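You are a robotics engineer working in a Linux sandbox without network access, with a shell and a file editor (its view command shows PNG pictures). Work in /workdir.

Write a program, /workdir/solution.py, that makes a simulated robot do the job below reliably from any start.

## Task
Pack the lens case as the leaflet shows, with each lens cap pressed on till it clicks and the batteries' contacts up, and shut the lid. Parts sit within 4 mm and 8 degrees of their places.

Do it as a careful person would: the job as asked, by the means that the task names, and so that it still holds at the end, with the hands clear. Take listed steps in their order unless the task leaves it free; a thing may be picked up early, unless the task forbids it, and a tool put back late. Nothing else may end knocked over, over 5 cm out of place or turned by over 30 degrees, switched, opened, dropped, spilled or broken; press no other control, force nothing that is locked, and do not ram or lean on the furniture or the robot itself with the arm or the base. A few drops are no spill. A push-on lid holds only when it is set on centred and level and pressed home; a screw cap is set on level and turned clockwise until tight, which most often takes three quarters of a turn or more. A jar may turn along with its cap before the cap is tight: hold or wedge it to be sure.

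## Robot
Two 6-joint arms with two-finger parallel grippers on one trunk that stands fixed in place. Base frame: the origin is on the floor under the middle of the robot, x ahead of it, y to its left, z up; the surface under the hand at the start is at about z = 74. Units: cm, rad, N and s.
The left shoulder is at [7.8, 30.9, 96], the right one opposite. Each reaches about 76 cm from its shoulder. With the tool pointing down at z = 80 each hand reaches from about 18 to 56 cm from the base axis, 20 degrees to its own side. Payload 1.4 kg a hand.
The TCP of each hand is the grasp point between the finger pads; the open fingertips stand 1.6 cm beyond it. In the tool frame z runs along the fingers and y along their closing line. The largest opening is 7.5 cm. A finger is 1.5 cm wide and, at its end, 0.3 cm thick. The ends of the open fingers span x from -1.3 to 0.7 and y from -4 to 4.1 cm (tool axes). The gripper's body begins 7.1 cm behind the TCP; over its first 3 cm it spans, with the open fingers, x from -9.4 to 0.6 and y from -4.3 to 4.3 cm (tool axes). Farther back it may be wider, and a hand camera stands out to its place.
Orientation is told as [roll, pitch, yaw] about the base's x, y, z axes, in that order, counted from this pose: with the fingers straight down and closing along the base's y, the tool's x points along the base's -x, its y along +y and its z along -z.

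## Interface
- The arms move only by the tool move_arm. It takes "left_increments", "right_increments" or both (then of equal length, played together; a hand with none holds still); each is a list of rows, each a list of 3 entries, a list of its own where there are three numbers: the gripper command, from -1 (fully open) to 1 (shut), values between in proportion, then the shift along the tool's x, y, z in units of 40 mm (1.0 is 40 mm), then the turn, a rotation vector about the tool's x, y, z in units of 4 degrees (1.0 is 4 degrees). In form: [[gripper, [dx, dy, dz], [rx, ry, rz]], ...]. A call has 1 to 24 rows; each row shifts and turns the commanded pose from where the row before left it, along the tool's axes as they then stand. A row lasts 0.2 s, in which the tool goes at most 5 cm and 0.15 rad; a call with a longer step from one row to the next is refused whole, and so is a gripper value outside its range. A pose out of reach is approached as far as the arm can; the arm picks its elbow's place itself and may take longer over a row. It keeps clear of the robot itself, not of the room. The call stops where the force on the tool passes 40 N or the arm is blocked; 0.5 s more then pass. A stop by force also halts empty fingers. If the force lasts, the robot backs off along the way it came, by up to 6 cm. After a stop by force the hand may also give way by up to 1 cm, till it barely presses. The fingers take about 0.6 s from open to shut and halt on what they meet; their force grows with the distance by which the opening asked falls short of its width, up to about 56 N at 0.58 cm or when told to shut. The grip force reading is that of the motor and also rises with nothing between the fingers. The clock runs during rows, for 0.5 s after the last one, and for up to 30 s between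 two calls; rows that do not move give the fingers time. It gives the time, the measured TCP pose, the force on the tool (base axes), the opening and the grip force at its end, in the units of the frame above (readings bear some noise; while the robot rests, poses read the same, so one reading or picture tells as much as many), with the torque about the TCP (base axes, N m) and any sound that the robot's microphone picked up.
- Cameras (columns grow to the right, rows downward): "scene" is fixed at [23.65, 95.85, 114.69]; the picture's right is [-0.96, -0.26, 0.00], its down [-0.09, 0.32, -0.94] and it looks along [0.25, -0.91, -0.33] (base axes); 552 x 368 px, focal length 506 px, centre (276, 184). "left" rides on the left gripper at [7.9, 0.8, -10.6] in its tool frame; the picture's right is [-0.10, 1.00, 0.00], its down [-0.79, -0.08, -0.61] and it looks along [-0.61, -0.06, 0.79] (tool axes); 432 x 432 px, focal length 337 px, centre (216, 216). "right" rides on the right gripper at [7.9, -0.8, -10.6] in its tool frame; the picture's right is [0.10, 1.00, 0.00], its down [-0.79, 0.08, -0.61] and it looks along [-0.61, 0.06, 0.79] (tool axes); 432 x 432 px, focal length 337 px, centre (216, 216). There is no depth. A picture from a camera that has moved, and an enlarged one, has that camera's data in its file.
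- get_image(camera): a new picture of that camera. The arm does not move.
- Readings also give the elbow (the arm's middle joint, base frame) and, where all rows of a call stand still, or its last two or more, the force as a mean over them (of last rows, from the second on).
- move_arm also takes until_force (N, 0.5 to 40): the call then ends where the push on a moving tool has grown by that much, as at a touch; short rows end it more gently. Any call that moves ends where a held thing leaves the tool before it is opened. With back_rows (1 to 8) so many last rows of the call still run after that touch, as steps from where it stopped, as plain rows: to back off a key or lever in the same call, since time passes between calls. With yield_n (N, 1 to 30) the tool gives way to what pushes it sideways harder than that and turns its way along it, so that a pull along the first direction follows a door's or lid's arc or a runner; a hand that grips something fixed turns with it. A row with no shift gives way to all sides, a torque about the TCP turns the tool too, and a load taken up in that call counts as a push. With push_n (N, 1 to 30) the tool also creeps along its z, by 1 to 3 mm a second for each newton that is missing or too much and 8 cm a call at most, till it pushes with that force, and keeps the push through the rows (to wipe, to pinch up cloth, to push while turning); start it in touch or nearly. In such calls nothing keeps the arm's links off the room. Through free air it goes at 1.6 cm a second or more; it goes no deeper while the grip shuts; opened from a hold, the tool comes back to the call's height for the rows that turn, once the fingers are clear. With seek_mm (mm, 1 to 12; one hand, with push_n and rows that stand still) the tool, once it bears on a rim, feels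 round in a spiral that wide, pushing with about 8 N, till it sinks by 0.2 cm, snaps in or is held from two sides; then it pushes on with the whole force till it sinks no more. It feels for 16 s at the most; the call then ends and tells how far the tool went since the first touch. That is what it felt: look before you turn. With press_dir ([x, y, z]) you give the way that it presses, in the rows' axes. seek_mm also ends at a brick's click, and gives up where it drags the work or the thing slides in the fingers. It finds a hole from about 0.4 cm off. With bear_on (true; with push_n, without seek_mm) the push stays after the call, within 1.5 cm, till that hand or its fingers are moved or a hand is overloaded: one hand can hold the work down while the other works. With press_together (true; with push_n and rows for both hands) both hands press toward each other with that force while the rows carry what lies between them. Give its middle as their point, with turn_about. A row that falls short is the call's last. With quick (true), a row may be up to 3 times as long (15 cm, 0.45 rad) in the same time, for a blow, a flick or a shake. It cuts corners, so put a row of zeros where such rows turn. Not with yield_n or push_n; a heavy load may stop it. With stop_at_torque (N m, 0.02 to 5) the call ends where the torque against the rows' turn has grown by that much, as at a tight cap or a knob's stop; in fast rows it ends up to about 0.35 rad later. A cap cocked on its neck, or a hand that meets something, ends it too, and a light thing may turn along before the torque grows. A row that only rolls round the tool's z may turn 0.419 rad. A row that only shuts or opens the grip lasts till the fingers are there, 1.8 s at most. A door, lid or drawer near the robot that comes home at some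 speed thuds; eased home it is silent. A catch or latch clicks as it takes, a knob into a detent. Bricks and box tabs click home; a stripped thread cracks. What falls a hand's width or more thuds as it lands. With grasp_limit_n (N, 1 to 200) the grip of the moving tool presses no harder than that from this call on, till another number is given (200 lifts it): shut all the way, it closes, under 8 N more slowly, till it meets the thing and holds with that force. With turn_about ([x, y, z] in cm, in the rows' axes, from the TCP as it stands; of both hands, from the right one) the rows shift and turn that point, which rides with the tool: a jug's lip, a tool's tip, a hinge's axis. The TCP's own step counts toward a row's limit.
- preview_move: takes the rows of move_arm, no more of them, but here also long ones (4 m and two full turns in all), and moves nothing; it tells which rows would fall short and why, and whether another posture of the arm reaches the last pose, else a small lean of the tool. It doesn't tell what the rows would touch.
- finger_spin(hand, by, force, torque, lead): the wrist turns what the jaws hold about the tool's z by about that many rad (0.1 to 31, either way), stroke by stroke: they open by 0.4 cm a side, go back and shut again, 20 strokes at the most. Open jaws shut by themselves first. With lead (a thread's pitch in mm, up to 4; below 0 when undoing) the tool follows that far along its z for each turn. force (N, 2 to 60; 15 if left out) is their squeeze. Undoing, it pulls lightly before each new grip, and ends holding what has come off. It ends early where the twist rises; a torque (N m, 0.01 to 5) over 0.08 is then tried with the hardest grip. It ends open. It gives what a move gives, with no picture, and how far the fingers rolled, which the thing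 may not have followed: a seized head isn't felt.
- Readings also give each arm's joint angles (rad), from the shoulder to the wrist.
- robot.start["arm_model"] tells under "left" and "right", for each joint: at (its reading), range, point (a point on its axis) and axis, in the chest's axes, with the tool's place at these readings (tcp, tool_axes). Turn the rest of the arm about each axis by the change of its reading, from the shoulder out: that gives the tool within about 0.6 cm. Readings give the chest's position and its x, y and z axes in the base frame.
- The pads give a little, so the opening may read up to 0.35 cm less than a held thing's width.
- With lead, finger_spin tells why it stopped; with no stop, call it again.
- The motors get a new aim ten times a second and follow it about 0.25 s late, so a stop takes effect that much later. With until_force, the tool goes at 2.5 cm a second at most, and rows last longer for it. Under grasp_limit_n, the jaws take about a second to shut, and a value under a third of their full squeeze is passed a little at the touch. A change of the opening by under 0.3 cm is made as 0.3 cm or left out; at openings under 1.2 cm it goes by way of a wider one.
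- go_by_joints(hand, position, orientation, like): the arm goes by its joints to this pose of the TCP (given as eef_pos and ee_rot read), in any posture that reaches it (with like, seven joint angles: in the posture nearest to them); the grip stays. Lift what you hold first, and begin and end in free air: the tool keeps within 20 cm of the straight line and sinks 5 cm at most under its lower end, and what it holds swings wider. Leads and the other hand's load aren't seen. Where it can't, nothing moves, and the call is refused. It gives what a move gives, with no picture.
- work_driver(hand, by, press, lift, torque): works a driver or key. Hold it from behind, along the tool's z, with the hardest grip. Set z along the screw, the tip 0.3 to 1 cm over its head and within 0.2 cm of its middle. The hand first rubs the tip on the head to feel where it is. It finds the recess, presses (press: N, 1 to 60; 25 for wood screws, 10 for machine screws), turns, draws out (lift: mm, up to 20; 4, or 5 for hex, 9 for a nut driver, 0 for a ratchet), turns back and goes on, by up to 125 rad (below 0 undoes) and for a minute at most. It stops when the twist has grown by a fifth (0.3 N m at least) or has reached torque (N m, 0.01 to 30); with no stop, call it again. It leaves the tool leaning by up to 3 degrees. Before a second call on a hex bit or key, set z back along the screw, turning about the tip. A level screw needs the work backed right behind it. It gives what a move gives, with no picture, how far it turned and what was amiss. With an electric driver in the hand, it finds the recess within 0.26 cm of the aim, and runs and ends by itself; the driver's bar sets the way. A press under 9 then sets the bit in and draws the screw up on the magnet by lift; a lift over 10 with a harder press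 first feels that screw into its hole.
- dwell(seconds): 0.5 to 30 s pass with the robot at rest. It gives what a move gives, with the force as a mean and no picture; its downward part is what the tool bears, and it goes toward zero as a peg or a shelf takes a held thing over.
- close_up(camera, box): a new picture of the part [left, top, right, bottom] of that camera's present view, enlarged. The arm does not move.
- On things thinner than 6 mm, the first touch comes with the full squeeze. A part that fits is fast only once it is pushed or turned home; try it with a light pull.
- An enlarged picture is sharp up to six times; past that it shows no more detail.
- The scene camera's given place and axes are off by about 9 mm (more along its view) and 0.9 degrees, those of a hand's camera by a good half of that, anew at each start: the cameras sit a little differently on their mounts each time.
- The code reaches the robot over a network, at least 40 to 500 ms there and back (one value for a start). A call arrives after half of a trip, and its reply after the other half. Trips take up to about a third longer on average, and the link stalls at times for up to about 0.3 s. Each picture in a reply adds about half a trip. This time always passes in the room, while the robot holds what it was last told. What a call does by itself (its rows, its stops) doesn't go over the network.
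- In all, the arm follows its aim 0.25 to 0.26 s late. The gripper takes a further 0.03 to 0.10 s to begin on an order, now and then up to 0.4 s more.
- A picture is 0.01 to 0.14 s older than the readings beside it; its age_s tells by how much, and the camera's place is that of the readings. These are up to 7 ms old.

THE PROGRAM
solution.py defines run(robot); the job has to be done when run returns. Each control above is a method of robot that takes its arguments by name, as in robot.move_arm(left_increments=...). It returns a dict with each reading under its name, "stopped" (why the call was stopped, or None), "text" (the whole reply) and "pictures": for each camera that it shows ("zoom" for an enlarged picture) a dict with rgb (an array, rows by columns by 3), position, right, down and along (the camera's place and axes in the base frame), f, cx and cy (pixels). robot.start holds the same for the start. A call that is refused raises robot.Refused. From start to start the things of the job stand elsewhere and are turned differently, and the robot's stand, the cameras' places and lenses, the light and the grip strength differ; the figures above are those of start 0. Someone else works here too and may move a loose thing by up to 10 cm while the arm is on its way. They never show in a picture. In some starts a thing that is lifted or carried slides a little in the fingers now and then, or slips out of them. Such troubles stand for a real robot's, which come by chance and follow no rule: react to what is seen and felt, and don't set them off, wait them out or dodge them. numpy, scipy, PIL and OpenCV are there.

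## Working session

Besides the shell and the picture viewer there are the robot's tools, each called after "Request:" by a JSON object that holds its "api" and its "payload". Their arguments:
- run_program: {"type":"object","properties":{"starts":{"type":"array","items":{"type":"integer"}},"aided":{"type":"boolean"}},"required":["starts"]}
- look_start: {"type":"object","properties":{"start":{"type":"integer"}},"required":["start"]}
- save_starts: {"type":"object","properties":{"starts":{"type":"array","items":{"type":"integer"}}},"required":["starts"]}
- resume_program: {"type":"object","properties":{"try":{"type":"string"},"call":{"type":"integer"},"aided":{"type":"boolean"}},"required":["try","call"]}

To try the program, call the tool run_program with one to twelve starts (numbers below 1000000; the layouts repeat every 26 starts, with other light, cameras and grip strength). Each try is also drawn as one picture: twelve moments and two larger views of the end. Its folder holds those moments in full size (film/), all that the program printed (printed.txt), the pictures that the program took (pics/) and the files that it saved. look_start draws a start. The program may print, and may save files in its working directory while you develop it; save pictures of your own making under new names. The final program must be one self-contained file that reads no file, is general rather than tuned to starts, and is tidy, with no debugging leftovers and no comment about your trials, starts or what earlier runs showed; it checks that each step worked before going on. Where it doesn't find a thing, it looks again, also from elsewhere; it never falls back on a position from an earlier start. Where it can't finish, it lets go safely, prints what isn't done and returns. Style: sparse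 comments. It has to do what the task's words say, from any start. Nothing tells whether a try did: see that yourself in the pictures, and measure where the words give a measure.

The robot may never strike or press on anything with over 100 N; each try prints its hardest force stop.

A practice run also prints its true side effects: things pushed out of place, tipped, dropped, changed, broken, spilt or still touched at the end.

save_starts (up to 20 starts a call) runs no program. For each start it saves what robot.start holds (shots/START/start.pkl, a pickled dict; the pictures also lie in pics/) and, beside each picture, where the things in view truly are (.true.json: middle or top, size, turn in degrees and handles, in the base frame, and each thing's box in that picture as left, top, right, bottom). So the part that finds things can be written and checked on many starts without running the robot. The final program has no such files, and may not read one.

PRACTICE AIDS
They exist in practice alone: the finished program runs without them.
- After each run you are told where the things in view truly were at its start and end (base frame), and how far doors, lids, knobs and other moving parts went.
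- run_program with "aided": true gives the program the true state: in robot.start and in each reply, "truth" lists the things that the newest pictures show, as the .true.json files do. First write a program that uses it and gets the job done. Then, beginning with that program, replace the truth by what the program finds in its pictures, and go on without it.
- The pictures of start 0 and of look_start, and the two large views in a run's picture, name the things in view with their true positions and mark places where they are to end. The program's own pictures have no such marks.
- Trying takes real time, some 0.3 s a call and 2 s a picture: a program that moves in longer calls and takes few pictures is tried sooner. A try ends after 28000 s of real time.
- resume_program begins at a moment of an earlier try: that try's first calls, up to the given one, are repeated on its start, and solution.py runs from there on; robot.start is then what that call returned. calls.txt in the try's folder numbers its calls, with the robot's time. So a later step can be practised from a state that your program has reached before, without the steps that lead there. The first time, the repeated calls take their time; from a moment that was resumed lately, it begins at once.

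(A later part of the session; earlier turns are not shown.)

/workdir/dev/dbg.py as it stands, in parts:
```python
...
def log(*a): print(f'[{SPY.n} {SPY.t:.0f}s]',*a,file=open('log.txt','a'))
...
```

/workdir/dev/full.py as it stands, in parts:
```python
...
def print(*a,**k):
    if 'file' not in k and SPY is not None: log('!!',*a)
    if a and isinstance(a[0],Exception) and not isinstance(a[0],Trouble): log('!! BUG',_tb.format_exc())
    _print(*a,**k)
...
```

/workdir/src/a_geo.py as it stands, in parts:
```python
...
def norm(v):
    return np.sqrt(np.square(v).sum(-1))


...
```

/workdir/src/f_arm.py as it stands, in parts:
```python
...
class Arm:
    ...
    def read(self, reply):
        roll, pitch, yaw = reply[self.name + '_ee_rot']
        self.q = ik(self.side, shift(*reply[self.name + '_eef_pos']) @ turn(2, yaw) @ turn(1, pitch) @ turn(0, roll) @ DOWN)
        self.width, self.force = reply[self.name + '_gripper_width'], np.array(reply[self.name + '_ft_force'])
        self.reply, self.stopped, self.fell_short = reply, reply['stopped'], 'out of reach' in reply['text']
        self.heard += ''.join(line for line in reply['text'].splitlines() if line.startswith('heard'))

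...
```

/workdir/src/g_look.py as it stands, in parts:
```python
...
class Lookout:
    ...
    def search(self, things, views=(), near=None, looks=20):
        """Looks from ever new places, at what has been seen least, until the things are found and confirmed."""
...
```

Request:
{"api": "run_program", "payload": {"starts": [132,133,134,135,136,137,138,139,140,141,144,145], "aided": true}}

```text
start 132: the program ran to its end; ended at 832 s after 488 calls; force stops 0; side effects: none; picture: runs/063_start132/film.png
truly, at the start (base frame, cm): lens case middle [48.7, -11.7, 75.9], turned 176.0 degrees; red-ringed lens middle [33.0, 31.8, 76.4], turned 22.0 degrees; yellow-ringed lens middle [29.7, 12.4, 76.6], turned -156.0 degrees; green-ringed lens middle [55.4, 29.8, 76.7], turned 2.0 degrees; white-ringed lens middle [34.4, 22.9, 76.9], turned 96.0 degrees; orange filter middle [48.3, 8.8, 77.1], turned -117.0 degrees; blue filter middle [52.1, 16.3, 77.1], turned -117.0 degrees; grey filter middle [50.2, 12.5, 77.1], turned -117.0 degrees; camera battery middle [24.5, -41.6, 76.6], turned 176.0 degrees; camera battery middle [59.6, -36.2, 76.6], turned -167.0 degrees; red lens cap middle [39.3, -45.2, 74.7], turned 126.0 degrees; yellow lens cap middle [34.3, -31.8, 74.7], turned -74.0 degrees; green lens cap middle [27.4, -15.0, 74.7], turned -113.0 degrees; white lens cap middle [48.7, -39.2, 74.7], turned 67.0 degrees; lens case lid middle [47.5, -27.6, 85.5], turned to 108.0 degrees (shut 0.0, open 108.0); filter rack middle [50.2, 12.5, 75.0], turned -117.0 degrees
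truly, at the end (base frame, cm): lens case middle [48.7, -11.7, 75.9], turned 176.0 degrees; red-ringed lens middle [58.8, -18.0, 77.2], turned -51.0 degrees; yellow-ringed lens middle [51.6, -17.4, 77.4], turned 164.0 degrees; green-ringed lens middle [44.3, -17.0, 77.5], turned -56.0 degrees; white-ringed lens middle [37.0, -16.3, 77.7], turned 74.0 degrees; camera battery middle [45.4, -8.7, 77.4], turned -4.0 degrees
truly, parts that move: lens case lid turns from 0 (shut) to 108 (open) degrees: 108 at the start, -0 to 108 on the way, -0 at the end
The case is packed and shut.

start 133: the program ran to its end; ended at 750 s after 463 calls; force stops 0; side effects: none; picture: runs/063_start133/film.png
truly, at the start (base frame, cm): lens case middle [49.5, -6.2, 75.9], turned -83.0 degrees; red-ringed lens middle [54.7, 16.9, 76.4], turned -73.0 degrees; yellow-ringed lens middle [44.4, 42.1, 76.6], turned -91.0 degrees; green-ringed lens middle [39.7, 30.7, 76.7], turned 96.0 degrees; white-ringed lens middle [46.1, 21.9, 76.9], turned 140.0 degrees; orange filter middle [58.5, 26.3, 77.1], turned -73.0 degrees; blue filter middle [56.0, 34.3, 77.1], turned -73.0 degrees; grey filter middle [57.3, 30.3, 77.1], turned -73.0 degrees; camera battery middle [40.3, -37.9, 76.6], turned -8.0 degrees; camera battery middle [41.4, -25.9, 76.6], turned -177.0 degrees; red lens cap middle [64.6, -43.3, 74.7], turned 179.0 degrees; yellow lens cap middle [70.2, -25.2, 74.7], turned -78.0 degrees; green lens cap middle [56.1, -34.7, 74.7], turned 12.0 degrees; white lens cap middle [47.6, -45.0, 74.7], turned -123.0 degrees; lens case lid middle [65.3, -4.3, 85.5], turned to 108.0 degrees (shut 0.0, open 108.0); filter rack middle [57.3, 30.3, 75.0], turned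 -73.0 degrees
truly, at the end (base frame, cm): lens case middle [49.5, -6.2, 75.9], turned -83.0 degrees; camera battery middle [48.1, -16.7, 77.4], turned 97.0 degrees; camera battery middle [47.3, -9.9, 77.4], turned -83.0 degrees
truly, parts that move: lens case lid turns from 0 (shut) to 108 (open) degrees: 108 at the start, -0 to 108 on the way, -0 at the end
The case is packed and shut.

start 134: the program ran to its end; ended at 806 s after 464 calls; force stops 0; side effects: none; picture: runs/063_start134/film.png
truly, at the start (base frame, cm): lens case middle [47.2, -9.1, 75.9], turned -154.0 degrees; red-ringed lens middle [30.0, 20.5, 76.4], turned 98.0 degrees; yellow-ringed lens middle [39.7, 17.1, 76.6], turned -88.0 degrees; green-ringed lens middle [30.3, 35.8, 76.7], turned 7.0 degrees; white-ringed lens middle [40.4, 25.8, 76.9], turned 116.0 degrees; orange filter middle [53.9, 14.2, 77.1], turned -79.0 degrees; blue filter middle [52.3, 22.4, 77.1], turned -79.0 degrees; grey filter middle [53.1, 18.3, 77.1], turned -79.0 degrees; camera battery middle [32.5, -34.0, 76.6], turned 54.0 degrees; camera battery middle [25.3, -29.5, 76.6], turned -90.0 degrees; red lens cap middle [43.8, -50.1, 74.7], turned -58.0 degrees; yellow lens cap middle [58.1, -35.8, 74.7], turned -89.0 degrees; green lens cap middle [41.0, -31.0, 74.7], turned 93.0 degrees; white lens cap middle [39.3, -41.2, 74.7], turned 3.0 degrees; lens case lid middle [54.2, -23.3, 85.5], turned to 108.0 degrees (shut 0.0, open 108.0); filter rack middle [53.1, 18.3, 75.0], turned -79.0 degrees
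truly, at the end (base frame, cm): lens case middle [47.2, -9.1, 75.9], turned -154.0 degrees; red-ringed lens middle [59.2, -9.3, 77.2], turned 53.0 degrees; yellow-ringed lens middle [52.8, -12.5, 77.4], turned -116.0 degrees; green-ringed lens middle [46.2, -15.7, 77.5], turned -91.0 degrees; orange filter middle [56.6, -1.8, 77.3], turned -154.0 degrees; blue filter middle [52.9, -3.5, 77.3], turned -154.0 degrees; grey filter middle [49.3, -5.3, 77.3], turned -154.0 degrees; camera battery middle [42.9, -8.1, 77.4], turned -154.0 degrees; red lens cap middle [59.2, -9.3, 79.2], turned 4.0 degrees; yellow lens cap middle [52.8, -12.5, 79.6], turned -45.0 degrees; green lens cap middle [46.2, -15.7, 79.9], turned 170.0 degrees
truly, parts that move: lens case lid turns from 0 (shut) to 108 (open) degrees: 108 at the start, -0 to 108 on the way, -0 at the end
The case is packed and shut.

start 135: the program ran to its end; ended at 1035 s after 507 calls; force stops 0; side effects: none; picture: runs/063_start135/film.png
truly, at the start (base frame, cm): lens case middle [34.3, -8.4, 75.9], turned -89.0 degrees; red-ringed lens middle [33.6, 14.0, 76.4], turned 44.0 degrees; yellow-ringed lens middle [28.7, 30.0, 76.6], turned 164.0 degrees; green-ringed lens middle [23.9, 14.3, 76.7], turned -25.0 degrees; white-ringed lens middle [47.4, 32.7, 76.9], turned 152.0 degrees; orange filter middle [45.2, 15.4, 77.1], turned -82.0 degrees; blue filter middle [44.1, 23.7, 77.1], turned -82.0 degrees; grey filter middle [44.6, 19.5, 77.1], turned -82.0 degrees; camera battery middle [26.7, -43.0, 76.6], turned -137.0 degrees; camera battery middle [44.7, -27.7, 76.6], turned 151.0 degrees; red lens cap middle [33.7, -33.7, 74.7], turned -53.0 degrees; green lens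 cap middle [34.9, -42.3, 74.7], turned 92.0 degrees; white lens cap middle [58.9, -31.9, 74.7], turned -47.0 degrees; lens case lid middle [50.2, -8.1, 85.5], turned to 108.0 degrees (shut 0.0, open 108.0); filter rack middle [44.6, 19.5, 75.0], turned -82.0 degrees
truly, at the end (base frame, cm): lens case middle [34.3, -8.4, 75.9], turned -89.0 degrees; red-ringed lens middle [39.7, 2.5, 77.2], turned -53.0 degrees; yellow-ringed lens middle [39.7, -5.0, 77.4], turned 24.0 degrees; green-ringed lens middle [39.9, -12.2, 77.5], turned -24.0 degrees; white-ringed lens middle [40.0, -19.6, 77.7], turned 100.0 degrees; orange filter middle [31.5, 3.1, 77.3], turned -89.0 degrees; blue filter middle [31.7, -1.0, 77.3], turned -89.0 degrees; grey filter middle [31.8, -5.0, 77.3], turned -89.0 degrees; camera battery middle [31.8, -11.9, 77.4], turned -89.0 degrees; red lens cap middle [39.7, 2.5, 79.2], turned 74.0 degrees; yellow lens cap middle [39.7, -5.0, 79.6], turned 98.0 degrees; green lens cap middle [39.9, -12.2, 79.9], turned -159.0 degrees; white lens cap middle [40.0, -19.6, 80.2], turned -136.0 degrees
truly, parts that move: lens case lid turns from 0 (shut) to 108 (open) degrees: 108 at the start, -0 to 108 on the way, -0 at the end
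the red lens has slipped out
the red lens has slipped out
The case is packed and shut.

start 136: the program ran to its end; ended at 910 s after 507 calls; force stops 0; side effects: none; picture: runs/063_start136/film.png
truly, at the start (base frame, cm): lens case middle [43.2, 3.2, 75.9], turned -89.0 degrees; red-ringed lens middle [30.5, 33.0, 76.4], turned -98.0 degrees; yellow-ringed lens middle [32.9, 47.9, 76.6], turned 131.0 degrees; green-ringed lens middle [47.8, 47.4, 76.7], turned 24.0 degrees; white-ringed lens middle [66.0, 41.1, 76.9], turned 81.0 degrees; orange filter middle [53.9, 27.7, 77.1], turned -57.0 degrees; blue filter middle [49.3, 34.8, 77.1], turned -57.0 degrees; grey filter middle [51.6, 31.3, 77.1], turned -57.0 degrees; camera battery middle [38.0, -20.0, 76.6], turned -91.0 degrees; camera battery middle [41.6, -41.7, 76.6], turned 162.0 degrees; red lens cap middle [69.6, -6.6, 74.7], turned 132.0 degrees; yellow lens cap middle [59.7, -14.1, 74.7], turned 105.0 degrees; green lens cap middle [31.5, -21.3, 74.7], turned -136.0 degrees; white lens cap middle [35.4, -32.4, 74.7], turned -131.0 degrees; lens case lid middle [59.1, 3.3, 85.5], turned to 108.0 degrees (shut 0.0, open 108.0); filter rack middle [51.6, 31.3, 75.0], turned -57.0 degrees
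truly, at the end (base frame, cm): lens case middle [44.6, 4.2, 75.9], turned -88.0 degrees; camera battery middle [42.3, -6.1, 77.4], turned -88.0 degrees; camera battery middle [42.0, 0.7, 77.4], turned -88.0 degrees
truly, parts that move: lens case lid turns from 0 (shut) to 108 (open) degrees: 108 at the start, -0 to 108 on the way, -0 at the end
The case is packed and shut.

start 137: the program ran to its end; ended at 845 s after 489 calls; force stops 0; side effects: none; picture: runs/063_start137/film.png
truly, at the start (base frame, cm): lens case middle [35.2, -11.3, 75.9], turned -87.0 degrees; red-ringed lens middle [54.9, -10.1, 76.4], turned -80.0 degrees; yellow-ringed lens middle [28.0, 14.9, 76.6], turned 125.0 degrees; green-ringed lens middle [51.8, 27.9, 76.7], turned 161.0 degrees; white-ringed lens middle [32.4, 26.9, 76.9], turned -119.0 degrees; orange filter middle [45.6, 10.0, 77.1], turned -103.0 degrees; blue filter middle [47.5, 18.1, 77.1], turned -103.0 degrees; grey filter middle [46.6, 14.1, 77.1], turned -103.0 degrees; camera battery middle [42.2, -31.0, 76.6], turned 80.0 degrees; camera battery middle [25.0, -40.7, 76.6], turned 14.0 degrees; red lens cap middle [36.0, -45.4, 74.7], turned -50.0 degrees; yellow lens cap middle [48.5, -37.0, 74.7], turned 87.0 degrees; green lens cap middle [66.1, -24.5, 74.7], turned -82.0 degrees; white lens cap middle [32.0, -36.9, 74.7], turned -13.0 degrees; filter rack middle [46.6, 14.1, 75.0], turned -103.0 degrees; lens case lid middle [51.1, -10.5, 85.5], turned to 108.0 degrees (shut 0.0, open 108.0)
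truly, at the end (base frame, cm): lens case middle [35.2, -11.3, 75.9], turned -87.0 degrees; red-ringed lens middle [40.2, -0.3, 77.2], turned -78.0 degrees; yellow-ringed lens middle [40.5, -7.5, 77.4], turned 128.0 degrees; orange filter middle [32.1, 0.1, 77.3], turned 93.0 degrees; blue filter middle [32.4, -3.9, 77.3], turned -87.0 degrees; grey filter middle [32.6, -7.9, 77.3], turned -87.0 degrees; camera battery middle [32.6, -14.8, 77.4], turned 93.0 degrees; red lens cap middle [40.2, -0.3, 79.2], turned 79.0 degrees; yellow lens cap middle [40.5, -7.5, 79.6], turned -108.0 degrees; lens case lid middle [36.4, -11.2, 80.9], turned to -0.0 degrees (shut 0.0, open 108.0)
truly, parts that move: lens case lid turns from 0 (shut) to 108 (open) degrees: 108 at the start, -0 to 108 on the way, -0 at the end
the red lens has moved
The case is packed and shut.

start 138: the program ran to its end; ended at 1159 s after 560 calls; force stops 0; side effects: none; picture: runs/063_start138/film.png
truly, at the start (base frame, cm): lens case middle [59.4, 3.4, 75.9], turned -5.0 degrees; red-ringed lens middle [31.4, 15.7, 76.4], turned -158.0 degrees; yellow-ringed lens middle [46.4, 49.8, 76.6], turned -121.0 degrees; green-ringed lens middle [33.9, 25.7, 76.7], turned -17.0 degrees; white-ringed lens middle [36.7, 34.6, 76.9], turned -147.0 degrees; orange filter middle [50.5, 25.1, 77.1], turned -107.0 degrees; blue filter middle [53.0, 33.1, 77.1], turned -107.0 degrees; grey filter middle [51.7, 29.1, 77.1], turned -107.0 degrees; camera battery middle [46.3, -29.7, 76.6], turned 165.0 degrees; camera battery middle [40.8, -20.2, 76.6], turned -10.0 degrees; red lens cap middle [33.7, -10.3, 74.7], turned -172.0 degrees; yellow lens cap middle [54.9, -22.6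, 74.7], turned 157.0 degrees; green lens cap middle [32.5, 1.8, 74.7], turned 11.0 degrees; white lens cap middle [59.4, -12.7, 74.7], turned 127.0 degrees; filter rack middle [51.7, 29.1, 75.0], turned -107.0 degrees; lens case lid middle [60.8, 19.2, 85.5], turned to 107.7 degrees (shut 0.0, open 108.0)
truly, at the end (base frame, cm): lens case middle [53.6, -3.4, 75.9], turned 7.0 degrees; camera battery middle [57.5, -5.6, 77.4], turned -172.0 degrees; camera battery middle [64.3, -4.7, 77.4], turned 7.0 degrees
truly, parts that move: lens case lid turns from 0 (shut) to 108 (open) degrees: 107.7 at the start, -0 to 108 on the way, -0 at the end
no room for the right arm
no room for the right arm
The case is packed and shut.

start 139: the program ran to its end; ended at 936 s after 531 calls; force stops 0; side effects: none; picture: runs/063_start139/film.png
truly, at the start (base frame, cm): lens case middle [43.5, -7.8, 75.9], turned -174.0 degrees; red-ringed lens middle [44.9, 19.7, 76.4], turned 67.0 degrees; yellow-ringed lens middle [41.3, 28.6, 76.6], turned 88.0 degrees; green-ringed lens middle [45.7, 10.9, 76.7], turned -89.0 degrees; white-ringed lens middle [62.0, 18.0, 76.9], turned 27.0 degrees; orange filter middle [58.5, 30.4, 77.1], turned -66.0 degrees; blue filter middle [55.0, 38.1, 77.1], turned -66.0 degrees; grey filter middle [56.8, 34.3, 77.1], turned -66.0 degrees; camera battery middle [33.8, -39.6, 76.6], turned 102.0 degrees; camera battery middle [40.8, -38.7, 76.6], turned 98.0 degrees; red lens cap middle [65.5, -33.1, 74.7], turned 123.0 degrees; green lens cap middle [54.9, -30.9, 74.7], turned 112.0 degrees; white lens cap middle [32.3, -23.9, 74.7], turned 114.0 degrees; lens case lid middle [45.1, -23.6, 85.5], turned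 to 108.0 degrees (shut 0.0, open 108.0); filter rack middle [56.8, 34.3, 75.0], turned -66.0 degrees
truly, at the end (base frame, cm): lens case middle [46.2, -6.7, 75.9], turned -176.0 degrees; red-ringed lens middle [57.2, -11.3, 77.2], turned 16.0 degrees; orange filter middle [57.4, -3.3, 77.3], turned 5.0 degrees; blue filter middle [53.5, -3.5, 77.3], turned 5.0 degrees; grey filter middle [49.5, -4.0, 77.3], turned -176.0 degrees; camera battery middle [42.5, -4.1, 77.4], turned -176.0 degrees; red lens cap middle [57.2, -11.3, 79.2], turned 92.0 degrees
truly, parts that move: lens case lid turns from 0 (shut) to 108 (open) degrees: 108 at the start, -0 to 108 on the way, -0 at the end
the right hand met something
The case is packed and shut.

start 140: the program ran to its end; ended at 1150 s after 600 calls; force stops 0; side effects: none; picture: runs/063_start140/film.png
truly, at the start (base frame, cm): lens case middle [47.5, -6.5, 75.9], turned -111.0 degrees; red-ringed lens middle [37.9, 22.0, 76.4], turned 53.0 degrees; yellow-ringed lens middle [35.9, 31.5, 76.6], turned -160.0 degrees; green-ringed lens middle [49.7, 20.5, 76.7], turned -100.0 degrees; white-ringed lens middle [46.7, 32.4, 76.9], turned 99.0 degrees; orange filter middle [58.3, 25.0, 77.1], turned -90.0 degrees; blue filter middle [58.4, 33.4, 77.1], turned -90.0 degrees; grey filter middle [58.4, 29.2, 77.1], turned -90.0 degrees; camera battery middle [69.5, -32.7, 76.6], turned 135.0 degrees; camera battery middle [46.6, -40.6, 76.6], turned 150.0 degrees; red lens cap middle [53.1, -33.3, 74.7], turned -143.0 degrees; yellow lens cap middle [73.8, -14.7, 74.7], turned 128.0 degrees; green lens cap middle [37.7, -36.0, 74.7], turned 151.0 degrees; white lens cap middle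 [67.3, 3.2, 74.7], turned 136.0 degrees; lens case lid middle [62.3, -12.2, 85.5], turned to 108.0 degrees (shut 0.0, open 108.0); filter rack middle [58.4, 29.2, 75.0], turned -90.0 degrees
truly, at the end (base frame, cm): lens case middle [43.5, -10.3, 75.9], turned -106.0 degrees; red-ringed lens middle [51.7, -1.4, 77.2], turned 58.0 degrees; yellow-ringed lens middle [49.7, -8.4, 77.4], turned -157.0 degrees; green-ringed lens middle [47.6, -15.5, 77.5], turned -115.0 degrees; white-ringed lens middle [45.7, -22.5, 77.7], turned 64.0 degrees; orange filter middle [44.1, 1.5, 77.3], turned -105.0 degrees; blue filter middle [43.2, -2.5, 77.3], turned -105.0 degrees; grey filter middle [42.0, -6.3, 77.3], turned -105.0 degrees; camera battery middle [38.1, -19.5, 77.4], turned 74.0 degrees; red lens cap middle [51.7, -1.4, 79.2], turned -86.0 degrees; yellow lens cap middle [49.7, -8.4, 79.6], turned 168.0 degrees; green lens cap middle [47.6, -15.5, 79.9], turned -153.0 degrees; white lens cap middle [45.7, -22.5, 80.2], turned 29.0 degrees
truly, parts that move: lens case lid turns from 0 (shut) to 108 (open) degrees: 108 at the start, -0 to 108 on the way, -0 at the end
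The case is packed and shut.

start 141: the program ran to its end; ended at 1140 s after 562 calls; force stops 0; side effects: none; picture: runs/063_start141/film.png
truly, at the start (base frame, cm): lens case middle [36.3, 14.2, 75.9], turned -89.0 degrees; red-ringed lens middle [29.7, 37.5, 76.4], turned 47.0 degrees; yellow-ringed lens middle [24.1, 47.1, 76.6], turned -134.0 degrees; green-ringed lens middle [40.0, 42.7, 76.7], turned 28.0 degrees; white-ringed lens middle [26.8, 57.3, 76.9], turned -16.0 degrees; orange filter middle [49.3, 45.0, 77.1], turned -119.0 degrees; blue filter middle [53.4, 52.3, 77.1], turned -119.0 degrees; grey filter middle [51.3, 48.6, 77.1], turned -119.0 degrees; camera battery middle [22.7, 15.0, 76.6], turned -72.0 degrees; camera battery middle [58.9, -13.1, 76.6], turned 91.0 degrees; red lens cap middle [49.2, -12.2, 74.7], turned -44.0 degrees; yellow lens cap middle [35.2, -11.3, 74.7], turned -134.0 degrees; green lens cap middle [63.9, 15.1, 74.7], turned -137.0 degrees; white lens cap middle [39.0, -30.7, 74.7], turned 82.0 degrees; lens case lid middle [52.2, 14.4, 85.5], turned to 108.0 degrees (shut 0.0, open 108.0); filter rack middle [51.3, 48.6, 75.0], turned -119.0 degrees
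truly, at the end (base frame, cm): lens case middle [36.3, 14.2, 75.9], turned -89.0 degrees; camera battery middle [33.7, 3.8, 77.4], turned 90.0 degrees; lens case lid middle [37.5, 14.2, 80.9], turned to -0.0 degrees (shut 0.0, open 108.0)
truly, parts that move: lens case lid turns from 0 (shut) to 108 (open) degrees: 108 at the start, -0 to 108 on the way, -0 at the end
the yellow lens has slipped out
The case is packed and shut.

start 144: the program ran to its end; ended at 854 s after 492 calls; force stops 0; side effects: none; picture: runs/063_start144/film.png
truly, at the start (base frame, cm): lens case middle [33.9, 4.1, 75.9], turned -51.0 degrees; red-ringed lens middle [25.9, 27.8, 76.4], turned -177.0 degrees; yellow-ringed lens middle [32.1, 49.8, 76.6], turned -94.0 degrees; green-ringed lens middle [38.3, 37.0, 76.7], turned 173.0 degrees; white-ringed lens middle [29.0, 42.0, 76.9], turned 99.0 degrees; orange filter middle [48.0, 31.4, 77.1], turned -86.0 degrees; blue filter middle [47.3, 39.7, 77.1], turned -86.0 degrees; grey filter middle [47.6, 35.5, 77.1], turned -86.0 degrees; camera battery middle [30.7, -19.8, 76.6], turned -146.0 degrees; camera battery middle [54.7, -23.0, 76.6], turned -32.0 degrees; red lens cap middle [46.8, -31.5, 74.7], turned 135.0 degrees; yellow lens cap middle [34.4, -28.8, 74.7], turned -26.0 degrees; white lens cap middle [61.1, -2.6, 74.7], turned 122.0 degrees; lens case lid middle [46.3, 14.1, 85.5], turned to 108.0 degrees (shut 0.0, open 108.0); filter rack middle [47.6, 35.5, 75.0], turned -86.0 degrees
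truly, at the end (base frame, cm): lens case middle [34.0, 4.1, 75.9], turned -51.0 degrees; camera battery middle [38.3, -5.6, 77.4], turned -52.0 degrees; filter rack middle [47.6, 35.5, 75.0], turned -86.0 degrees
truly, parts that move: lens case lid turns from 0 (shut) to 108 (open) degrees: 108 at the start, -0 to 108 on the way, -0 at the end
the yellow lens has slipped out
The case is packed and shut.

start 145: the program ran to its end; ended at 721 s after 420 calls; force stops 0; side effects: none; picture: runs/063_start145/film.png
truly, at the start (base frame, cm): lens case middle [45.9, -0.2, 75.9], turned -34.0 degrees; red-ringed lens middle [43.3, 24.3, 76.4], turned -71.0 degrees; yellow-ringed lens middle [32.2, 31.9, 76.6], turned -169.0 degrees; green-ringed lens middle [34.2, 22.9, 76.7], turned 111.0 degrees; white-ringed lens middle [48.7, 42.3, 76.9], turned 171.0 degrees; orange filter middle [53.9, 26.1, 77.1], turned -81.0 degrees; blue filter middle [52.5, 34.4, 77.1], turned -81.0 degrees; grey filter middle [53.2, 30.2, 77.1], turned -81.0 degrees; camera battery middle [42.2, -21.0, 76.6], turned 6.0 degrees; camera battery middle [30.1, -24.2, 76.6], turned 28.0 degrees; red lens cap middle [50.6, -33.8, 74.7], turned 57.0 degrees; green lens cap middle [35.7, -33.3, 74.7], turned 114.0 degrees; white lens cap middle [49.5, -25.4, 74.7], turned -72.0 degrees; lens case lid middle [54.7, 12.9, 85.5], turned to 108.0 degrees (shut 0.0, open 108.0); filter rack middle [53.2, 30.2, 75.0], turned -81.0 degrees
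truly, at the end (base frame, cm): lens case middle [45.9, -0.2, 75.9], turned -34.0 degrees; white-ringed lens middle [58.2, -2.0, 77.7], turned 119.0 degrees; camera battery middle [52.9, -8.1, 77.4], turned 146.0 degrees
truly, parts that move: lens case lid turns from 0 (shut) to 108 (open) degrees: 108 at the start, -0 to 108 on the way, -0 at the end
the green lens is not where it was thought to be
The case is packed and shut.
```

```bash
cd /workdir/dev; python chk.py 063; grep -n -B3 -A3 "no room" ../runs/063_start138/log.txt | cut -c1-190; grep -n -B4 -A8 "met something" ../runs/063_start139/log.txt | cut -c1-190; grep -h "TEXT\|STOP" ../runs/063_*/log.txt | sed 's/^\[[^]]*\]//' | cut -c1-90 | sort | uniq -c | sort -rn | head -20
```

```text
063_start132 max xy,z,yaw,tilt [0.22 0.05 1.   0.  ] lid -0.0 case moved 0.0 0 []
063_start133 max xy,z,yaw,tilt [0.18 0.05 0.   0.  ] lid -0.0 case moved 0.0 0 []
063_start134 max xy,z,yaw,tilt [0.16 0.05 0.   0.  ] lid -0.0 case moved 0.0 0 []
063_start135 max xy,z,yaw,tilt [0.15 0.05 0.   0.  ] lid -0.0 case moved 0.0 0 []
063_start136 max xy,z,yaw,tilt [0.14 0.05 1.   0.  ] lid -0.0 case moved 1.7 1 []
063_start137 max xy,z,yaw,tilt [0.16 0.05 0.   0.  ] lid -0.0 case moved 0.0 0 []
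063_start138 max xy,z,yaw,tilt [0.19 0.05 1.   0.  ] lid -0.0 case moved 9.1 12 []
063_start139 max xy,z,yaw,tilt [0.18 0.05 1.   0.  ] lid -0.0 case moved 2.9 -2 []
063_start140 max xy,z,yaw,tilt [0.19 0.05 1.   0.  ] lid -0.0 case moved 5.4 5 []
063_start141 max xy,z,yaw,tilt [0.22 0.05 1.   0.  ] lid -0.0 case moved 0.0 0 []
063_start144 max xy,z,yaw,tilt [0.16 0.05 1.   0.  ] lid -0.0 case moved 0.1 0 []
063_start145 max xy,z,yaw,tilt [0.18 0.05 0.   0.  ] lid -0.0 case moved 0.0 0 []
133-[475 1003s] MOVE battery right tilt 40 40 lean 0 0 cost 5.5 from [ 41.88 -20.52] err 0.23 SEAT
134-[478 1009s]   refit battery m0.96 s0.97 moved [ 0.12 -0.15 -0.01]
135-[485 1020s]   hold s0.90 n44 w2.14 shift [ 0.08  0.   -0.03] turn [ 0.   -1.51  0.1 ]
136:[485 1020s] !! no room for the right arm
137-[485 1020s] RECOVER
138-[489 1026s]   hold s0.94 n46 w2.14 shift [ 0.09 -0.   -0.04] turn [ 0.09 -1.33  0.23]
139-[491 1029s]   hold s0.98 n48 w2.14 shift [ 0.15  0.   -0.11] turn [ 0.04 -1.49  0.14]
--
141-[497 1039s] MOVE battery right tilt 40 40 lean 0 0 cost 5.4 from [ 45.38 -18.05] err 0.16 SEAT
142-[500 1042s]   refit battery m0.99 s1.00 moved [-0.    0.02 -0.  ]
143-[506 1052s]   hold s1.00 n49 w2.14 shift [ 0.04 -0.   -0.01] turn [-0.13 -1.66  0.01]
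144:[506 1052s] !! no room for the right arm
145-[506 1052s] RECOVER
146-[510 1058s]   hold s1.00 n49 w2.14 shift [ 0.05 -0.02 -0.02] turn [-0.17 -0.95  0.19]
147-[512 1061s]   hold s0.98 n48 w2.14 shift [ 0.08 -0.   -0.08] turn [ 0.24 -1.54  0.17]
137-[513 893s]   IN True h -0.10 [ 1.2 -0.3  2.4] TRUE [ 0.01 -0.15  0.  ] yaw 1 tilt [1, 0]
138-[517 897s]   seat True TRUE [ 0.01 -0.15  0.  ] yaw 0 tilt [0, 0]
139-[517 897s] MOVE lid right 0 1.2 [ 13.   -17.6    1.57   0.     0.6   -0.2    0.58  -1.57]
140-[525 921s] TEXT heard: thud
141:[527 924s] !! the right hand met something
142-[527 924s] RECOVER
143-[531 936s] !! The case is packed and shut.
144-[531 936s] END cpu 123
     48  TEXT heard: snap
     12  TEXT heard: thud
      1  TEXT stopped in row 7 (left hand): the held thing left the tool; the commanded pose is no
      1  TEXT stopped in row 5 (right hand): the held thing left the tool; the commanded pose is n
      1  TEXT stopped in row 4 (left hand): the held thing left the tool; the commanded pose is no
      1  TEXT stopped in row 14 (left hand): the held thing left the tool; the commanded pose is n
      1  STOP stopped in row 7 (left hand): the held thing left the tool; the commanded pose is no
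      1  STOP stopped in row 5 (right hand): the held thing left the tool; the commanded pose is n
      1  STOP stopped in row 4 (left hand): the held thing left the tool; the commanded pose is no
      1  STOP stopped in row 3 (right hand): it sank and bears again, or is held from two sides; t
      1  STOP stopped in row 17 (right hand): the arm was blocked; the commanded pose is now the m
      1  STOP stopped in row 14 (left hand): the held thing left the tool; the commanded pose is n
```

```bash
cd /workdir/dev; grep -n -A1 "^52[2-9] \|^53[01] " ../runs/063_start139/trace.txt | cut -c1-330; sed -n 126,165p ../runs/063_start138/log.txt | cut -c1-150; cat ../src/h_plan.py
```

```text
765:522 908.2 right 5 at [ 34.89 -24.92  93.41] off [-0.03 -0.03  0.05] F [1.7 0.2 1.2] w 7.5 {}
766-      q [ 0.12  0.25  1.73  1.16 -0.08  0.01] lead [-0.02  0.01 -0.01 -0.   -0.   -0.01] 
767:523 913.6 right 24 at [33.76 -7.39 91.35] off [-0.01  0.19 -0.09] F [-2.1 -2.1  0.5] w 7.5 {}
768-      q [0.88 0.54 1.45 1.22 0.59 0.6 ] lead [-0.01  0.02 -0.01 -0.   -0.   -0.01] 
769:524 917.4 right 16 at [34.25 -1.48 82.  ] off [0.24 0.33 0.41] F [-2.1 -1.5  2.1] w 7.5 {}
770-      q [1.08 1.15 0.93 1.47 0.86 0.57] lead [-0.01  0.02 -0.01 -0.   -0.   -0.01] 
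771:525 920.8 right 14 at [34.76  1.4  80.34] off [ 0.9   0.83 -0.93] F [0.4 0.1 0.4] w 7.5 {}
772-      q [1.1  1.31 0.67 1.54 0.86 0.61] lead [-0.01  0.02 -0.01 -0.   -0.   -0.01] heard: thud
773:526 922.9 right 7 at [37.24  7.01 82.05] off [ 2.61  4.82 -4.12] F [-1.  -2.   0.8] w 7.5 {}
774-      q [1.11 1.39 0.34 1.51 0.86 0.62] lead [-0.01  0.02 -0.01 -0.   -0.   -0.01] 
775:528 924.7 right 2 at [37.28  7.09 82.27] off [0.05 0.07 0.22] F [-1.1 -1.   0.9] w 7.5 {}
776-      q [1.1  1.41 0.29 1.54 0.86 0.62] lead [ 0.  0.  0. -0.  0.  0.] 
777:529 930.4 right 24 at [ 48.75 -14.09  98.87] off [-0.04 -0.01 -0.27] F [-0.9 -1.  -2.1] w 7.5 {}
778-      q [0.56 0.82 0.71 1.48 0.73 0.58] lead [ 0.  0.  0. -0.  0.  0.] 
779:530 934.4 right 17 at [ 20.23 -42.42 105.65] off [0.07 0.1  0.01] F [ 0.9 -0.4  0.7] w 7.5 {}
780-      q [-0.74 -0.3   1.75  1.48  0.01  0.01] lead [ 0.  0.  0. -0.  0.  0.] 
781:531 935.6 left 3 at [ 19.27  42.73 105.44] off [-0.26 -0.13 -0.07] F [-0.2 -1.1 -1. ] w 5.93 {}
782-      q [ 0.75 -0.31  1.76  1.48 -0.    0.  ] lead [ 0.02 -0.01  0.01 -0.    0.01  0.02] 
[459 977s]   hold s1.00 n49 w2.14 shift [-0.01 -0.    0.04] turn [ 0.34 -1.03  0.5 ]
[462 982s]   hold s0.92 n45 w2.14 shift [-0.01  0.    0.07] turn [ 0.   -0.12  0.11]
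[462 982s]   sight elbow 0.68 est [-0.15  0.1   7.03] TRUE [-0.1   0.07  7.1 ] yaw 2 tilt [1, 0]
[466 986s]   hold s0.92 n45 w2.14 shift [-0.   -0.01  0.06] turn [-0.01 -0.05  0.24]
[466 986s]   sight elbow 0.77 est [-0.08 -0.14  3.79] TRUE [-0.02 -0.15  3.8 ] yaw 0 tilt [1, 0]
[471 999s]   IN True h -0.07 [ 0.5 -1.2  0.1] TRUE [0.2  0.03 0.  ] yaw 1 tilt [0, 0]
[475 1003s]   seat True TRUE [0.1  0.04 0.  ] yaw 1 tilt [0, 0]
[475 1003s] MOVE battery right tilt 40 40 lean 0 0 cost 5.5 from [ 41.88 -20.52] err 0.23 SEAT
[478 1009s]   refit battery m0.96 s0.97 moved [ 0.12 -0.15 -0.01]
[485 1020s]   hold s0.90 n44 w2.14 shift [ 0.08  0.   -0.03] turn [ 0.   -1.51  0.1 ]
[485 1020s] !! no room for the right arm
[485 1020s] RECOVER
[489 1026s]   hold s0.94 n46 w2.14 shift [ 0.09 -0.   -0.04] turn [ 0.09 -1.33  0.23]
[491 1029s]   hold s0.98 n48 w2.14 shift [ 0.15  0.   -0.11] turn [ 0.04 -1.49  0.14]
[497 1039s]   refit battery m0.96 s0.96 moved [-0.04  0.14  0.02]
[497 1039s] MOVE battery right tilt 40 40 lean 0 0 cost 5.4 from [ 45.38 -18.05] err 0.16 SEAT
[500 1042s]   refit battery m0.99 s1.00 moved [-0.    0.02 -0.  ]
[506 1052s]   hold s1.00 n49 w2.14 shift [ 0.04 -0.   -0.01] turn [-0.13 -1.66  0.01]
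[506 1052s] !! no room for the right arm
[506 1052s] RECOVER
[510 1058s]   hold s1.00 n49 w2.14 shift [ 0.05 -0.02 -0.02] turn [-0.17 -0.95  0.19]
[512 1061s]   hold s0.98 n48 w2.14 shift [ 0.08 -0.   -0.08] turn [ 0.24 -1.54  0.17]
[518 1071s]   refit battery m0.99 s1.00 moved [-0.02  0.15  0.01]
[518 1071s] MOVE battery right tilt 40 40 lean 0 0 cost 5.4 from [ 47.59 -18.75] err 0.16 SEAT
[521 1074s]   refit battery m0.97 s0.97 moved [-0.01 -0.    0.01]
[527 1084s]   hold s0.98 n48 w2.14 shift [ 0.06 -0.   -0.02] turn [ 0.25 -1.54  0.33]
[531 1094s]   hold s1.00 n49 w2.14 shift [ 0.05 -0.01  0.01] turn [-0.15 -0.71  0.23]
[531 1094s]   sight elbow 0.09 est [-0.06 -0.38  6.08] TRUE [ 0.11 -0.29  6.  ] yaw 1 tilt [0, 2]
[537 1101s]   hold s1.00 n49 w2.14 shift [ 0.06 -0.01 -0.01] turn [-0.3  -0.86 -0.03]
[537 1101s]   sight elbow 0.36 est [0.05 0.14 4.2 ] TRUE [0.17 0.2  4.1 ] yaw 0 tilt [0, 1]
[542 1112s]   IN True h 0.03 [0.4 1.  2.6] TRUE [0.16 0.11 0.  ] yaw 0 tilt [0, 1]
[546 1116s]   seat True TRUE [0.16 0.11 0.  ] yaw 0 tilt [0, 0]
[546 1116s] MOVE lid left 0 0.8 [-15.5  -15.     0.     0.3    0.    -0.2    0.45   1.57]
[556 1149s] TEXT heard: thud
[558 1153s]   lid 0.0 [-0.0]
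[560 1159s] !! The case is packed and shut.
[560 1159s] END cpu 149


# Choosing grips. A grip is the tool's pose in the part's frame; grips are tabled by yaw and by tilt of the hand.

TILTS = np.radians(np.arange(-16, 57, 8))
BITE = {'lens': 0.95, 'cap': 1.15, 'filter': 1.3, 'battery': 1.5}
SQUEEZE = {'lens': 40, 'cap': 50, 'filter': 25, 'battery': 35}
Carry = namedtuple('Carry', 'cost arm part grip pose seat')


def cheapest(options):
    return min(options, key=lambda option: option[0])


def grip_yaws(part):
    return np.arange(0, 2 * np.pi - 0.01, np.pi / 2 if part.period else np.pi / 10)


def grips(part):
    """A cap's steepest grip stops short of the camera touching the table, and takes it with the very fingertips."""
    tilts = np.minimum(TILTS, 50.5 * DEG) if part.kind == 'cap' else TILTS
    pad = part.size[2] - BITE[part.kind] + 0.5 * np.cos(tilts) + 0.65 * np.abs(np.sin(tilts))
    return turn(2, grip_yaws(part))[:, None] @ shift(-0.25 * (tilts < TILTS), 0, pad) @ turn(1, -tilts) @ DOWN @ shift(z=-1.1)


def sides(part):
    """Frames in the part, with y along a line on which the fingers can close and z along a way it could stand."""
    return (twins(part)[:, None] @ turn(2, grip_yaws(part))).reshape(-1, 4, 4)


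def turning_grips(part):
    """Grips from all around the closing line, in a side's frame."""
    h = part.size[2]
    x, z = {'lens': (0, [1.0, h / 2, h - 1.7, h - 0.45]), 'cap': (0, [0.35, 0.7, 1.05]), 'battery': (0, [1.0, 2.6, 4.2]),
            'filter': ([0.6, -0.6, 0.3, -0.3, 0], [2.5, 2.5, 2.5, 2.5, 4.0])}[part.kind]
    return (shift(x, 0, z)[:, None] @ turn(1, np.radians(np.arange(0, 360, 5))) @ DOWN @ shift(z=-1.1)).reshape(-1, 4, 4)


def rests(part, side, spots):
    """For each spot, the part's four resting poses with this side's closing line level; the first is upright."""
    poses = turn(1, np.arange(4) * np.pi / 2) @ inv(side @ part.middle)
    return spots[..., None, :, :] @ shift(z=-part.lowest(poses)) @ poses


def breadth(part, grip):
    if part.period:
        return np.abs(grip[..., :3, 1]) @ part.size
    return part.size[0] - 0.62 * (part.kind == 'lens') * ((grip @ shift(z=1.1))[..., 2, 3] > part.size[2] - 0.7)


def hover(tool, height):
    """The tool drawn back, halfway between straight up and along its fingers."""
    way = EZ - tool[..., :3, 2]
    return shift(*np.moveaxis(way / way[..., 2:] * np.asarray(height)[..., None], -1, 0)) @ tool


def hover_height(tool):
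    return np.maximum(TABLE + 8.6 - tool[..., 2, 3], 3.5)


def strain(arm, stations, solids, width):
    """How awkward it is to work through each column of tool poses; infinite where it can't be done."""
    q = arm.joints(np.array(stations))
    room, cost = slack(q).min(0), np.full(q.shape[1:-1], np.inf)
    for opening in np.unique(np.round(width, 1)):
        rows = (room > 0.03) & (np.round(width, 1) == opening)
        if rows.any():
            gap, height = np.moveaxis(arm.gaps(q[:, rows], solids, opening).min(0), -1, 0)
            cost[rows] = np.where((gap > 0.3) & (height > 0.15), 0.5 / np.clip(gap, 0.3, 2), np.inf)
    tilt = np.arccos(np.clip(-stations[0][..., 2, 2], -1, 1))
    stretch = np.clip(BEND + 0.7 - q[..., 2].min(0), 0, 0.45)
    return (cost + 0.06 / (np.abs(room) + 0.04) + (tilt / 0.6) ** 2 + (stretch / 0.35) ** 2
            + 0.4 * q[0, ..., 4] ** 2 + 0.12 * q[0, ..., 5] ** 2)


def pick_strain(arm, part, pose, solids, table):
    tool = pose @ table
    cost, fair = np.full(tool.shape[:-2], np.inf), (tool[..., 2, 2] < -0.45) & (np.abs(tool[..., 2, 1]) < 0.4)
    tool, width = tool[fair], np.broadcast_to(breadth(part, table), fair.shape)[fair]
    stations = [tool, shift(z=2.5) @ tool] + [hover(tool, k * hover_height(tool)) for k in (0.5, 1)]
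    shown = arm.world.in_sight((stations[-1] @ arm.mount)[:, :3, 3], (tool @ shift(z=1.1))[:, :3, 3], margin=0.6, solids=solids)
    cost[fair] = strain(arm, stations, solids, np.minimum(width + 1.7, 7.5)) + 3 * ~shown
    return cost


def rise(part):
    return 3.0 if part.kind == 'cap' else DEPTH + 3.5


def place_strain(arm, part, pose, solids):
    tool = pose @ grips(part)
    cost = strain(arm, [shift(z=k * rise(part)) @ tool for k in (0, 0.5, 1)], solids, breadth(part, grips(part)) + 1.0)
    if part.kind == 'cap':
        # A hand that gives way sideways when it presses down would drag the cap off centre.
        q = arm.joints(tool)
        give = (fk(arm.side, loaded(arm.side, q, EZ)) - fk(arm.side, q))[..., :3, 3]
        cost += (np.arccos(unit(give)[..., 2]) / 0.55) ** 2
    return cost


def best_carry(arm, part, picks, places, pose, seat=None):
    """The cheapest grip that suits both ends, with the part turned in its place as that needs."""
    count = len(picks)
    total = picks[:, None] + places[None]
    if part.period:
        total[(np.arange(count)[:, None] + np.arange(count)) % 2 == 1] = np.inf
    # A part that has given trouble is tried with other grips.
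    pick, place, tilt = np.unravel_index((total + part.failures * RANDOM.random(total.shape)).argmin(), total.shape)
    return Carry(total[pick, place, tilt], arm, part, grips(part)[pick, tilt], pose @ turn(2, (place - pick) * 2 * np.pi / count), seat)


def free_spots(world, part, solids, count):
    """Random poses on the table with room around them, and how much."""
    (front, right), (_, left) = world.table
    spots = flat(*RANDOM.uniform([front + 5.5, right + 2, -np.pi], [56, left - 2, np.pi], (count, 3)).T)
    room = np.min([s.distance(spots[:, :3, 3] + EZ * z) for s in solids for z in (1, 5)], 0) - part.size[:2 + part.tumbled].max() / 2
    return spots[room > 2.5], room[room > 2.5]


# Swinging the lid: the open fingers straddle its edge and ride along with it.

Swing = namedtuple('Swing', 'cost arm way goal')
LID_PLAY = 5 * DEG


def straddle(edge, heading, slant, roll):
    """The tool in the lid's frame, pointing along heading in the lid's plane and by slant down through it."""
    half, sin, cos = LID_DEPTH / 2, np.abs(np.sin(slant)), np.cos(slant)
    depth = half * sin + 1.7
    aside = np.sign(slant) * ((half + depth * sin) / cos - half * cos) / 2
    frame = shift(edge[..., 0], edge[..., 1], half) @ turn(2, heading) @ turn(1, slant)
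    return frame @ shift(depth - 1.6, 0, aside) @ turn(1, np.pi / 2) @ turn(2, roll)


def lid_angles(way, start, goal, gap, count):
    """From the angle start to goal, but no lower than where the led point is gap above the case."""
    return np.linspace(start, np.maximum(goal, -gap / way[..., 1]), count, axis=-1)


def lid_path(case, way, angles):
    """Tool poses at the lid's angles. A way holds the point on the edge, its inward heading, the hand's own
    heading and slant at the start and at the end, and its roll."""
    x, y, inward, veer0, veer1, slant0, slant1, roll = [c[..., None] for c in np.moveaxis(way, -1, 0)]
    share = np.clip((LID_OPEN - angles) / (LID_OPEN - 0.15), 0, 1)
    return lid_frame(case, angles) @ straddle(np.stack([x, y], -1), inward + veer0 + (veer1 - veer0) * share,
                                              slant0 + (slant1 - slant0) * share, roll)


def plan_lid(arm, world, case, start, goal, skip=()):
    """The cheapest way for this arm to lead the lid from one angle to another."""
    edges = [(x, -LID_LENGTH, np.pi / 2) for x in (-13, -9, -5, 5, 9, 13)] + [(-15.5, -15, 0), (15.5, -15, np.pi)]
    k, *rest = grid(range(len(edges)), span(0.9, 0.3), span(0.9, 0.3), span(0.6, 0.2), [0.45, 0.58], [-np.pi / 2, np.pi / 2])
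    ways = np.c_[(np.array(edges)[k], *rest)]
    ways = ways[slack(arm.joints(lid_path(case, ways, np.full((1, 1), max(start, goal)))[:, 0])) > 0.04]
    angles = lid_angles(ways, start, goal, 2.2, 7)[:, [0, *range(7), 6]]
    tools = lid_path(case, ways, angles) @ shift(z=-5 * np.r_[1, np.zeros(7), goal > 0])
    q = arm.joints(tools)
    room = slack(q).min(1)
    cost = 0.1 / (np.abs(room) + 0.05) + np.square(ways[:, 3:6]).sum(1) + np.abs(np.diff(q, axis=1)).max((1, 2))
    solids, hand = world.solids(('lid', *skip), case) + STAND, hand_balls(7.5)
    for best in np.split(np.argsort(np.where(room > 0.04, cost, np.inf))[:min(700, (room > 0.04).sum())], [40, 200]):
        for station in range(8, -1, -1):
            if len(best):
                points = apply(inv(lid_frame(case, angles[best, station])) @ tools[best, station], hand[:, :3])
                lid = np.min([s.distance(points + HINGE * EY) - hand[:, 3] for s in case_solids(shift(), 0)[2:]], (0, 2))
                rest = arm.gaps(q[best, station], solids, 7.5)
                best = best[(rest > [0.1 if station > 6 else 0.5, 1]).all(1) & (lid > 0.1)]
        if len(best):
            return Swing(cost[best[0]], arm, ways[best[0]], goal)
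    return Swing(np.inf, arm, None, goal)


# Sliding the case: the shut fingers stand in an empty pocket and pull. It trails like a sledge.

CASE_CENTRE, CASE_GYRATION, PIN_DEPTH = np.array([0, 2.0]), 13.0, 1.8
Drag = namedtuple('Drag', 'arm pocket way length poses')


def trail(case, pocket, ways, steps):
    """The case's pose after each centimetre for which the pocket is pulled along each of the ways."""
    point, yaw, poses = (case @ np.r_[pocket, 0, 1])[:2], np.full(len(ways), yaw_of(case)), []
    lever = pocket - CASE_CENTRE
    for step in range(1, steps + 1):
        r = turn(2, yaw)[:, :2, :2] @ lever
        yaw = yaw + (r[:, 0] * ways[:, 1] - r[:, 1] * ways[:, 0]) / (CASE_GYRATION ** 2 + lever @ lever)
        poses.append(flat(*(point + step * ways).T, yaw, FOAM) @ shift(*-pocket))
    return np.stack(poses, 1)


def pin_poses(arm, point):
    """Tool poses, by roll and tilt, with the shut fingers' ends at a point of the foam's plane, sunk into it."""
    heading = np.arctan2(point[1] - 30 * arm.side, point[0] - 6)
    lean = flat(*point[:2], heading, FOAM - PIN_DEPTH) @ turn(2, span(0.5, 0.5))[:, None] @ turn(1, -TILTS[1:-1])
    return lean[:, :, None] @ DOWN @ turn(2, span(1.6, 0.8)) @ shift(z=-1.6)


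def pin_strain(arm, world, case, pocket, skip=()):
    tool = pin_poses(arm, case @ np.r_[pocket, 0, 1])
    stations = [hover(tool, height) for height in (PIN_DEPTH + 1, PIN_DEPTH + 5)]
    cost = strain(arm, stations, world.solids(skip, case) + STAND, np.zeros(tool.shape[:-2]))
    # Leaning fingers get no purchase in a battery's narrow pocket.
    cost += (pocket[1] < 0) * 18 * (1 - tool[..., 2, 2] ** 2)
    return np.where(slack(arm.joints(tool)) > 0.03, cost, np.inf)


def outline(thing):
    """Upright discs (x, y, radius, height) that stand for a thing seen from above."""
    if thing.kind == 'rack':
        points = apply(thing.pose, oblong(0, 0, 0, *thing.size[:2] - 1, 1.5)[0])
        return np.array([[x, y, 0.7, 2] for x, y, _ in points])
    middle, corners = (thing.pose @ thing.middle)[:2, 3], thing.solid().corners()
    return np.array([[*middle, norm(corners[:, :2] - middle).max(), corners[:, 2].max() - TABLE + 0.5]])


def clearance(cases, discs):
    """How far each disc stays from the case, its handle and its open lid, for many poses of the case."""
    x, y, _ = np.moveaxis(apply(inv(cases), discs[:, :3]), -1, 0)
    back = np.where(discs[:, 3] <= 2, HINGE + 0.5, HINGE + 3.7 + 0.33 * discs[:, 3])
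    boxes = (np.abs(x) - 15.5, np.maximum(y - back, -8.7 - y)), (np.abs(x) - 4.8, np.abs(y + 9.4) - 2)
    return np.min([np.hypot(np.maximum(a, 0), np.maximum(b, 0)) for a, b in boxes], 0) - discs[:, 2]
```

```bash
cd /workdir; grep -h "!!" runs/05[0-9]*/log.txt runs/063*/log.txt | sed 's/^\[[^]]*\]//' | sed -E 's/(red|green|yellow|white|orange|blue|grey|left|right) //g' | cut -c1-70 | sort | uniq -c | sort -rn | head -30; python - <<'E'
import glob,re,collections,json,numpy as np
C=collections.Counter()
for f in sorted(glob.glob('/workdir/runs/05[0-9]*/log.txt')+glob.glob('/workdir/runs/06[03]*/log.txt')):
    L=open(f).read().splitlines()
    for i,l in enumerate(L):
        if re.search(r'  lid 0.0',l) and 'thud' in L[i-1]:
            C[int(l[1:].split()[0])-int(L[i-1][1:].split()[0])]+=1
print(C)
# jumps of the case between calls that are not drags
for f in sorted(glob.glob('/workdir/runs/0[3-6]*/truth.jsonl')):
    L=open(f.replace('truth.jsonl','log.txt')).read().splitlines();M=[(int(l[1:].split()[0]),l) for l in L if 'MOVE' in l]
    last=None
    for l in open(f):
        n,t,x=json.loads(l)
        for o in x:
            if o['name']=='lens case':
                p=np.array(o['centre'][:2])
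                if last is not None and np.linalg.norm(p-last[1])>2:
                    m=[l for k,l in M if k<=n][-1:] 
                    if not m or 'drag' not in m[0]: print(f.split('/')[-2],last[0],n,round(np.linalg.norm(p-last[1]),1),(m or ['survey'])[0][:50],'move#',sum(k<=n for k,l in M))
                last=(n,p)
E
```

```text
     61  !! The case is packed and shut.
     17  !! the lens is not where it was thought to be
     16  !! the cap is not where it was thought to be
     15  !! the lens has slipped out
     11  !! the case was not found
     11  !! Not done: pack the lens, pack the lens, pack the lens, pack the le
      7  !! the next step is out of reach
      7  !! the hand met something
      7  !! the battery has slipped out
      4  !! the rack is not where it was thought to be
      3  !! the lens has moved
      3  !! the fingers do not go into the pocket
      3  !! the case does not slide
      3  !! no way for the arm
      2  !! the case has been moved
      2  !! the battery is not where it was thought to be
      2  !! the arm was stopped on its way
      2  !! no room for the arm
      1  !! the lens has swung in the fingers
      1  !! the filter is not where it was thought to be
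      1  !! the cap has moved
      1  !! Not done: pack the battery, shut the lid
Counter({3: 48, 2: 9, 4: 8, 5: 1})
```

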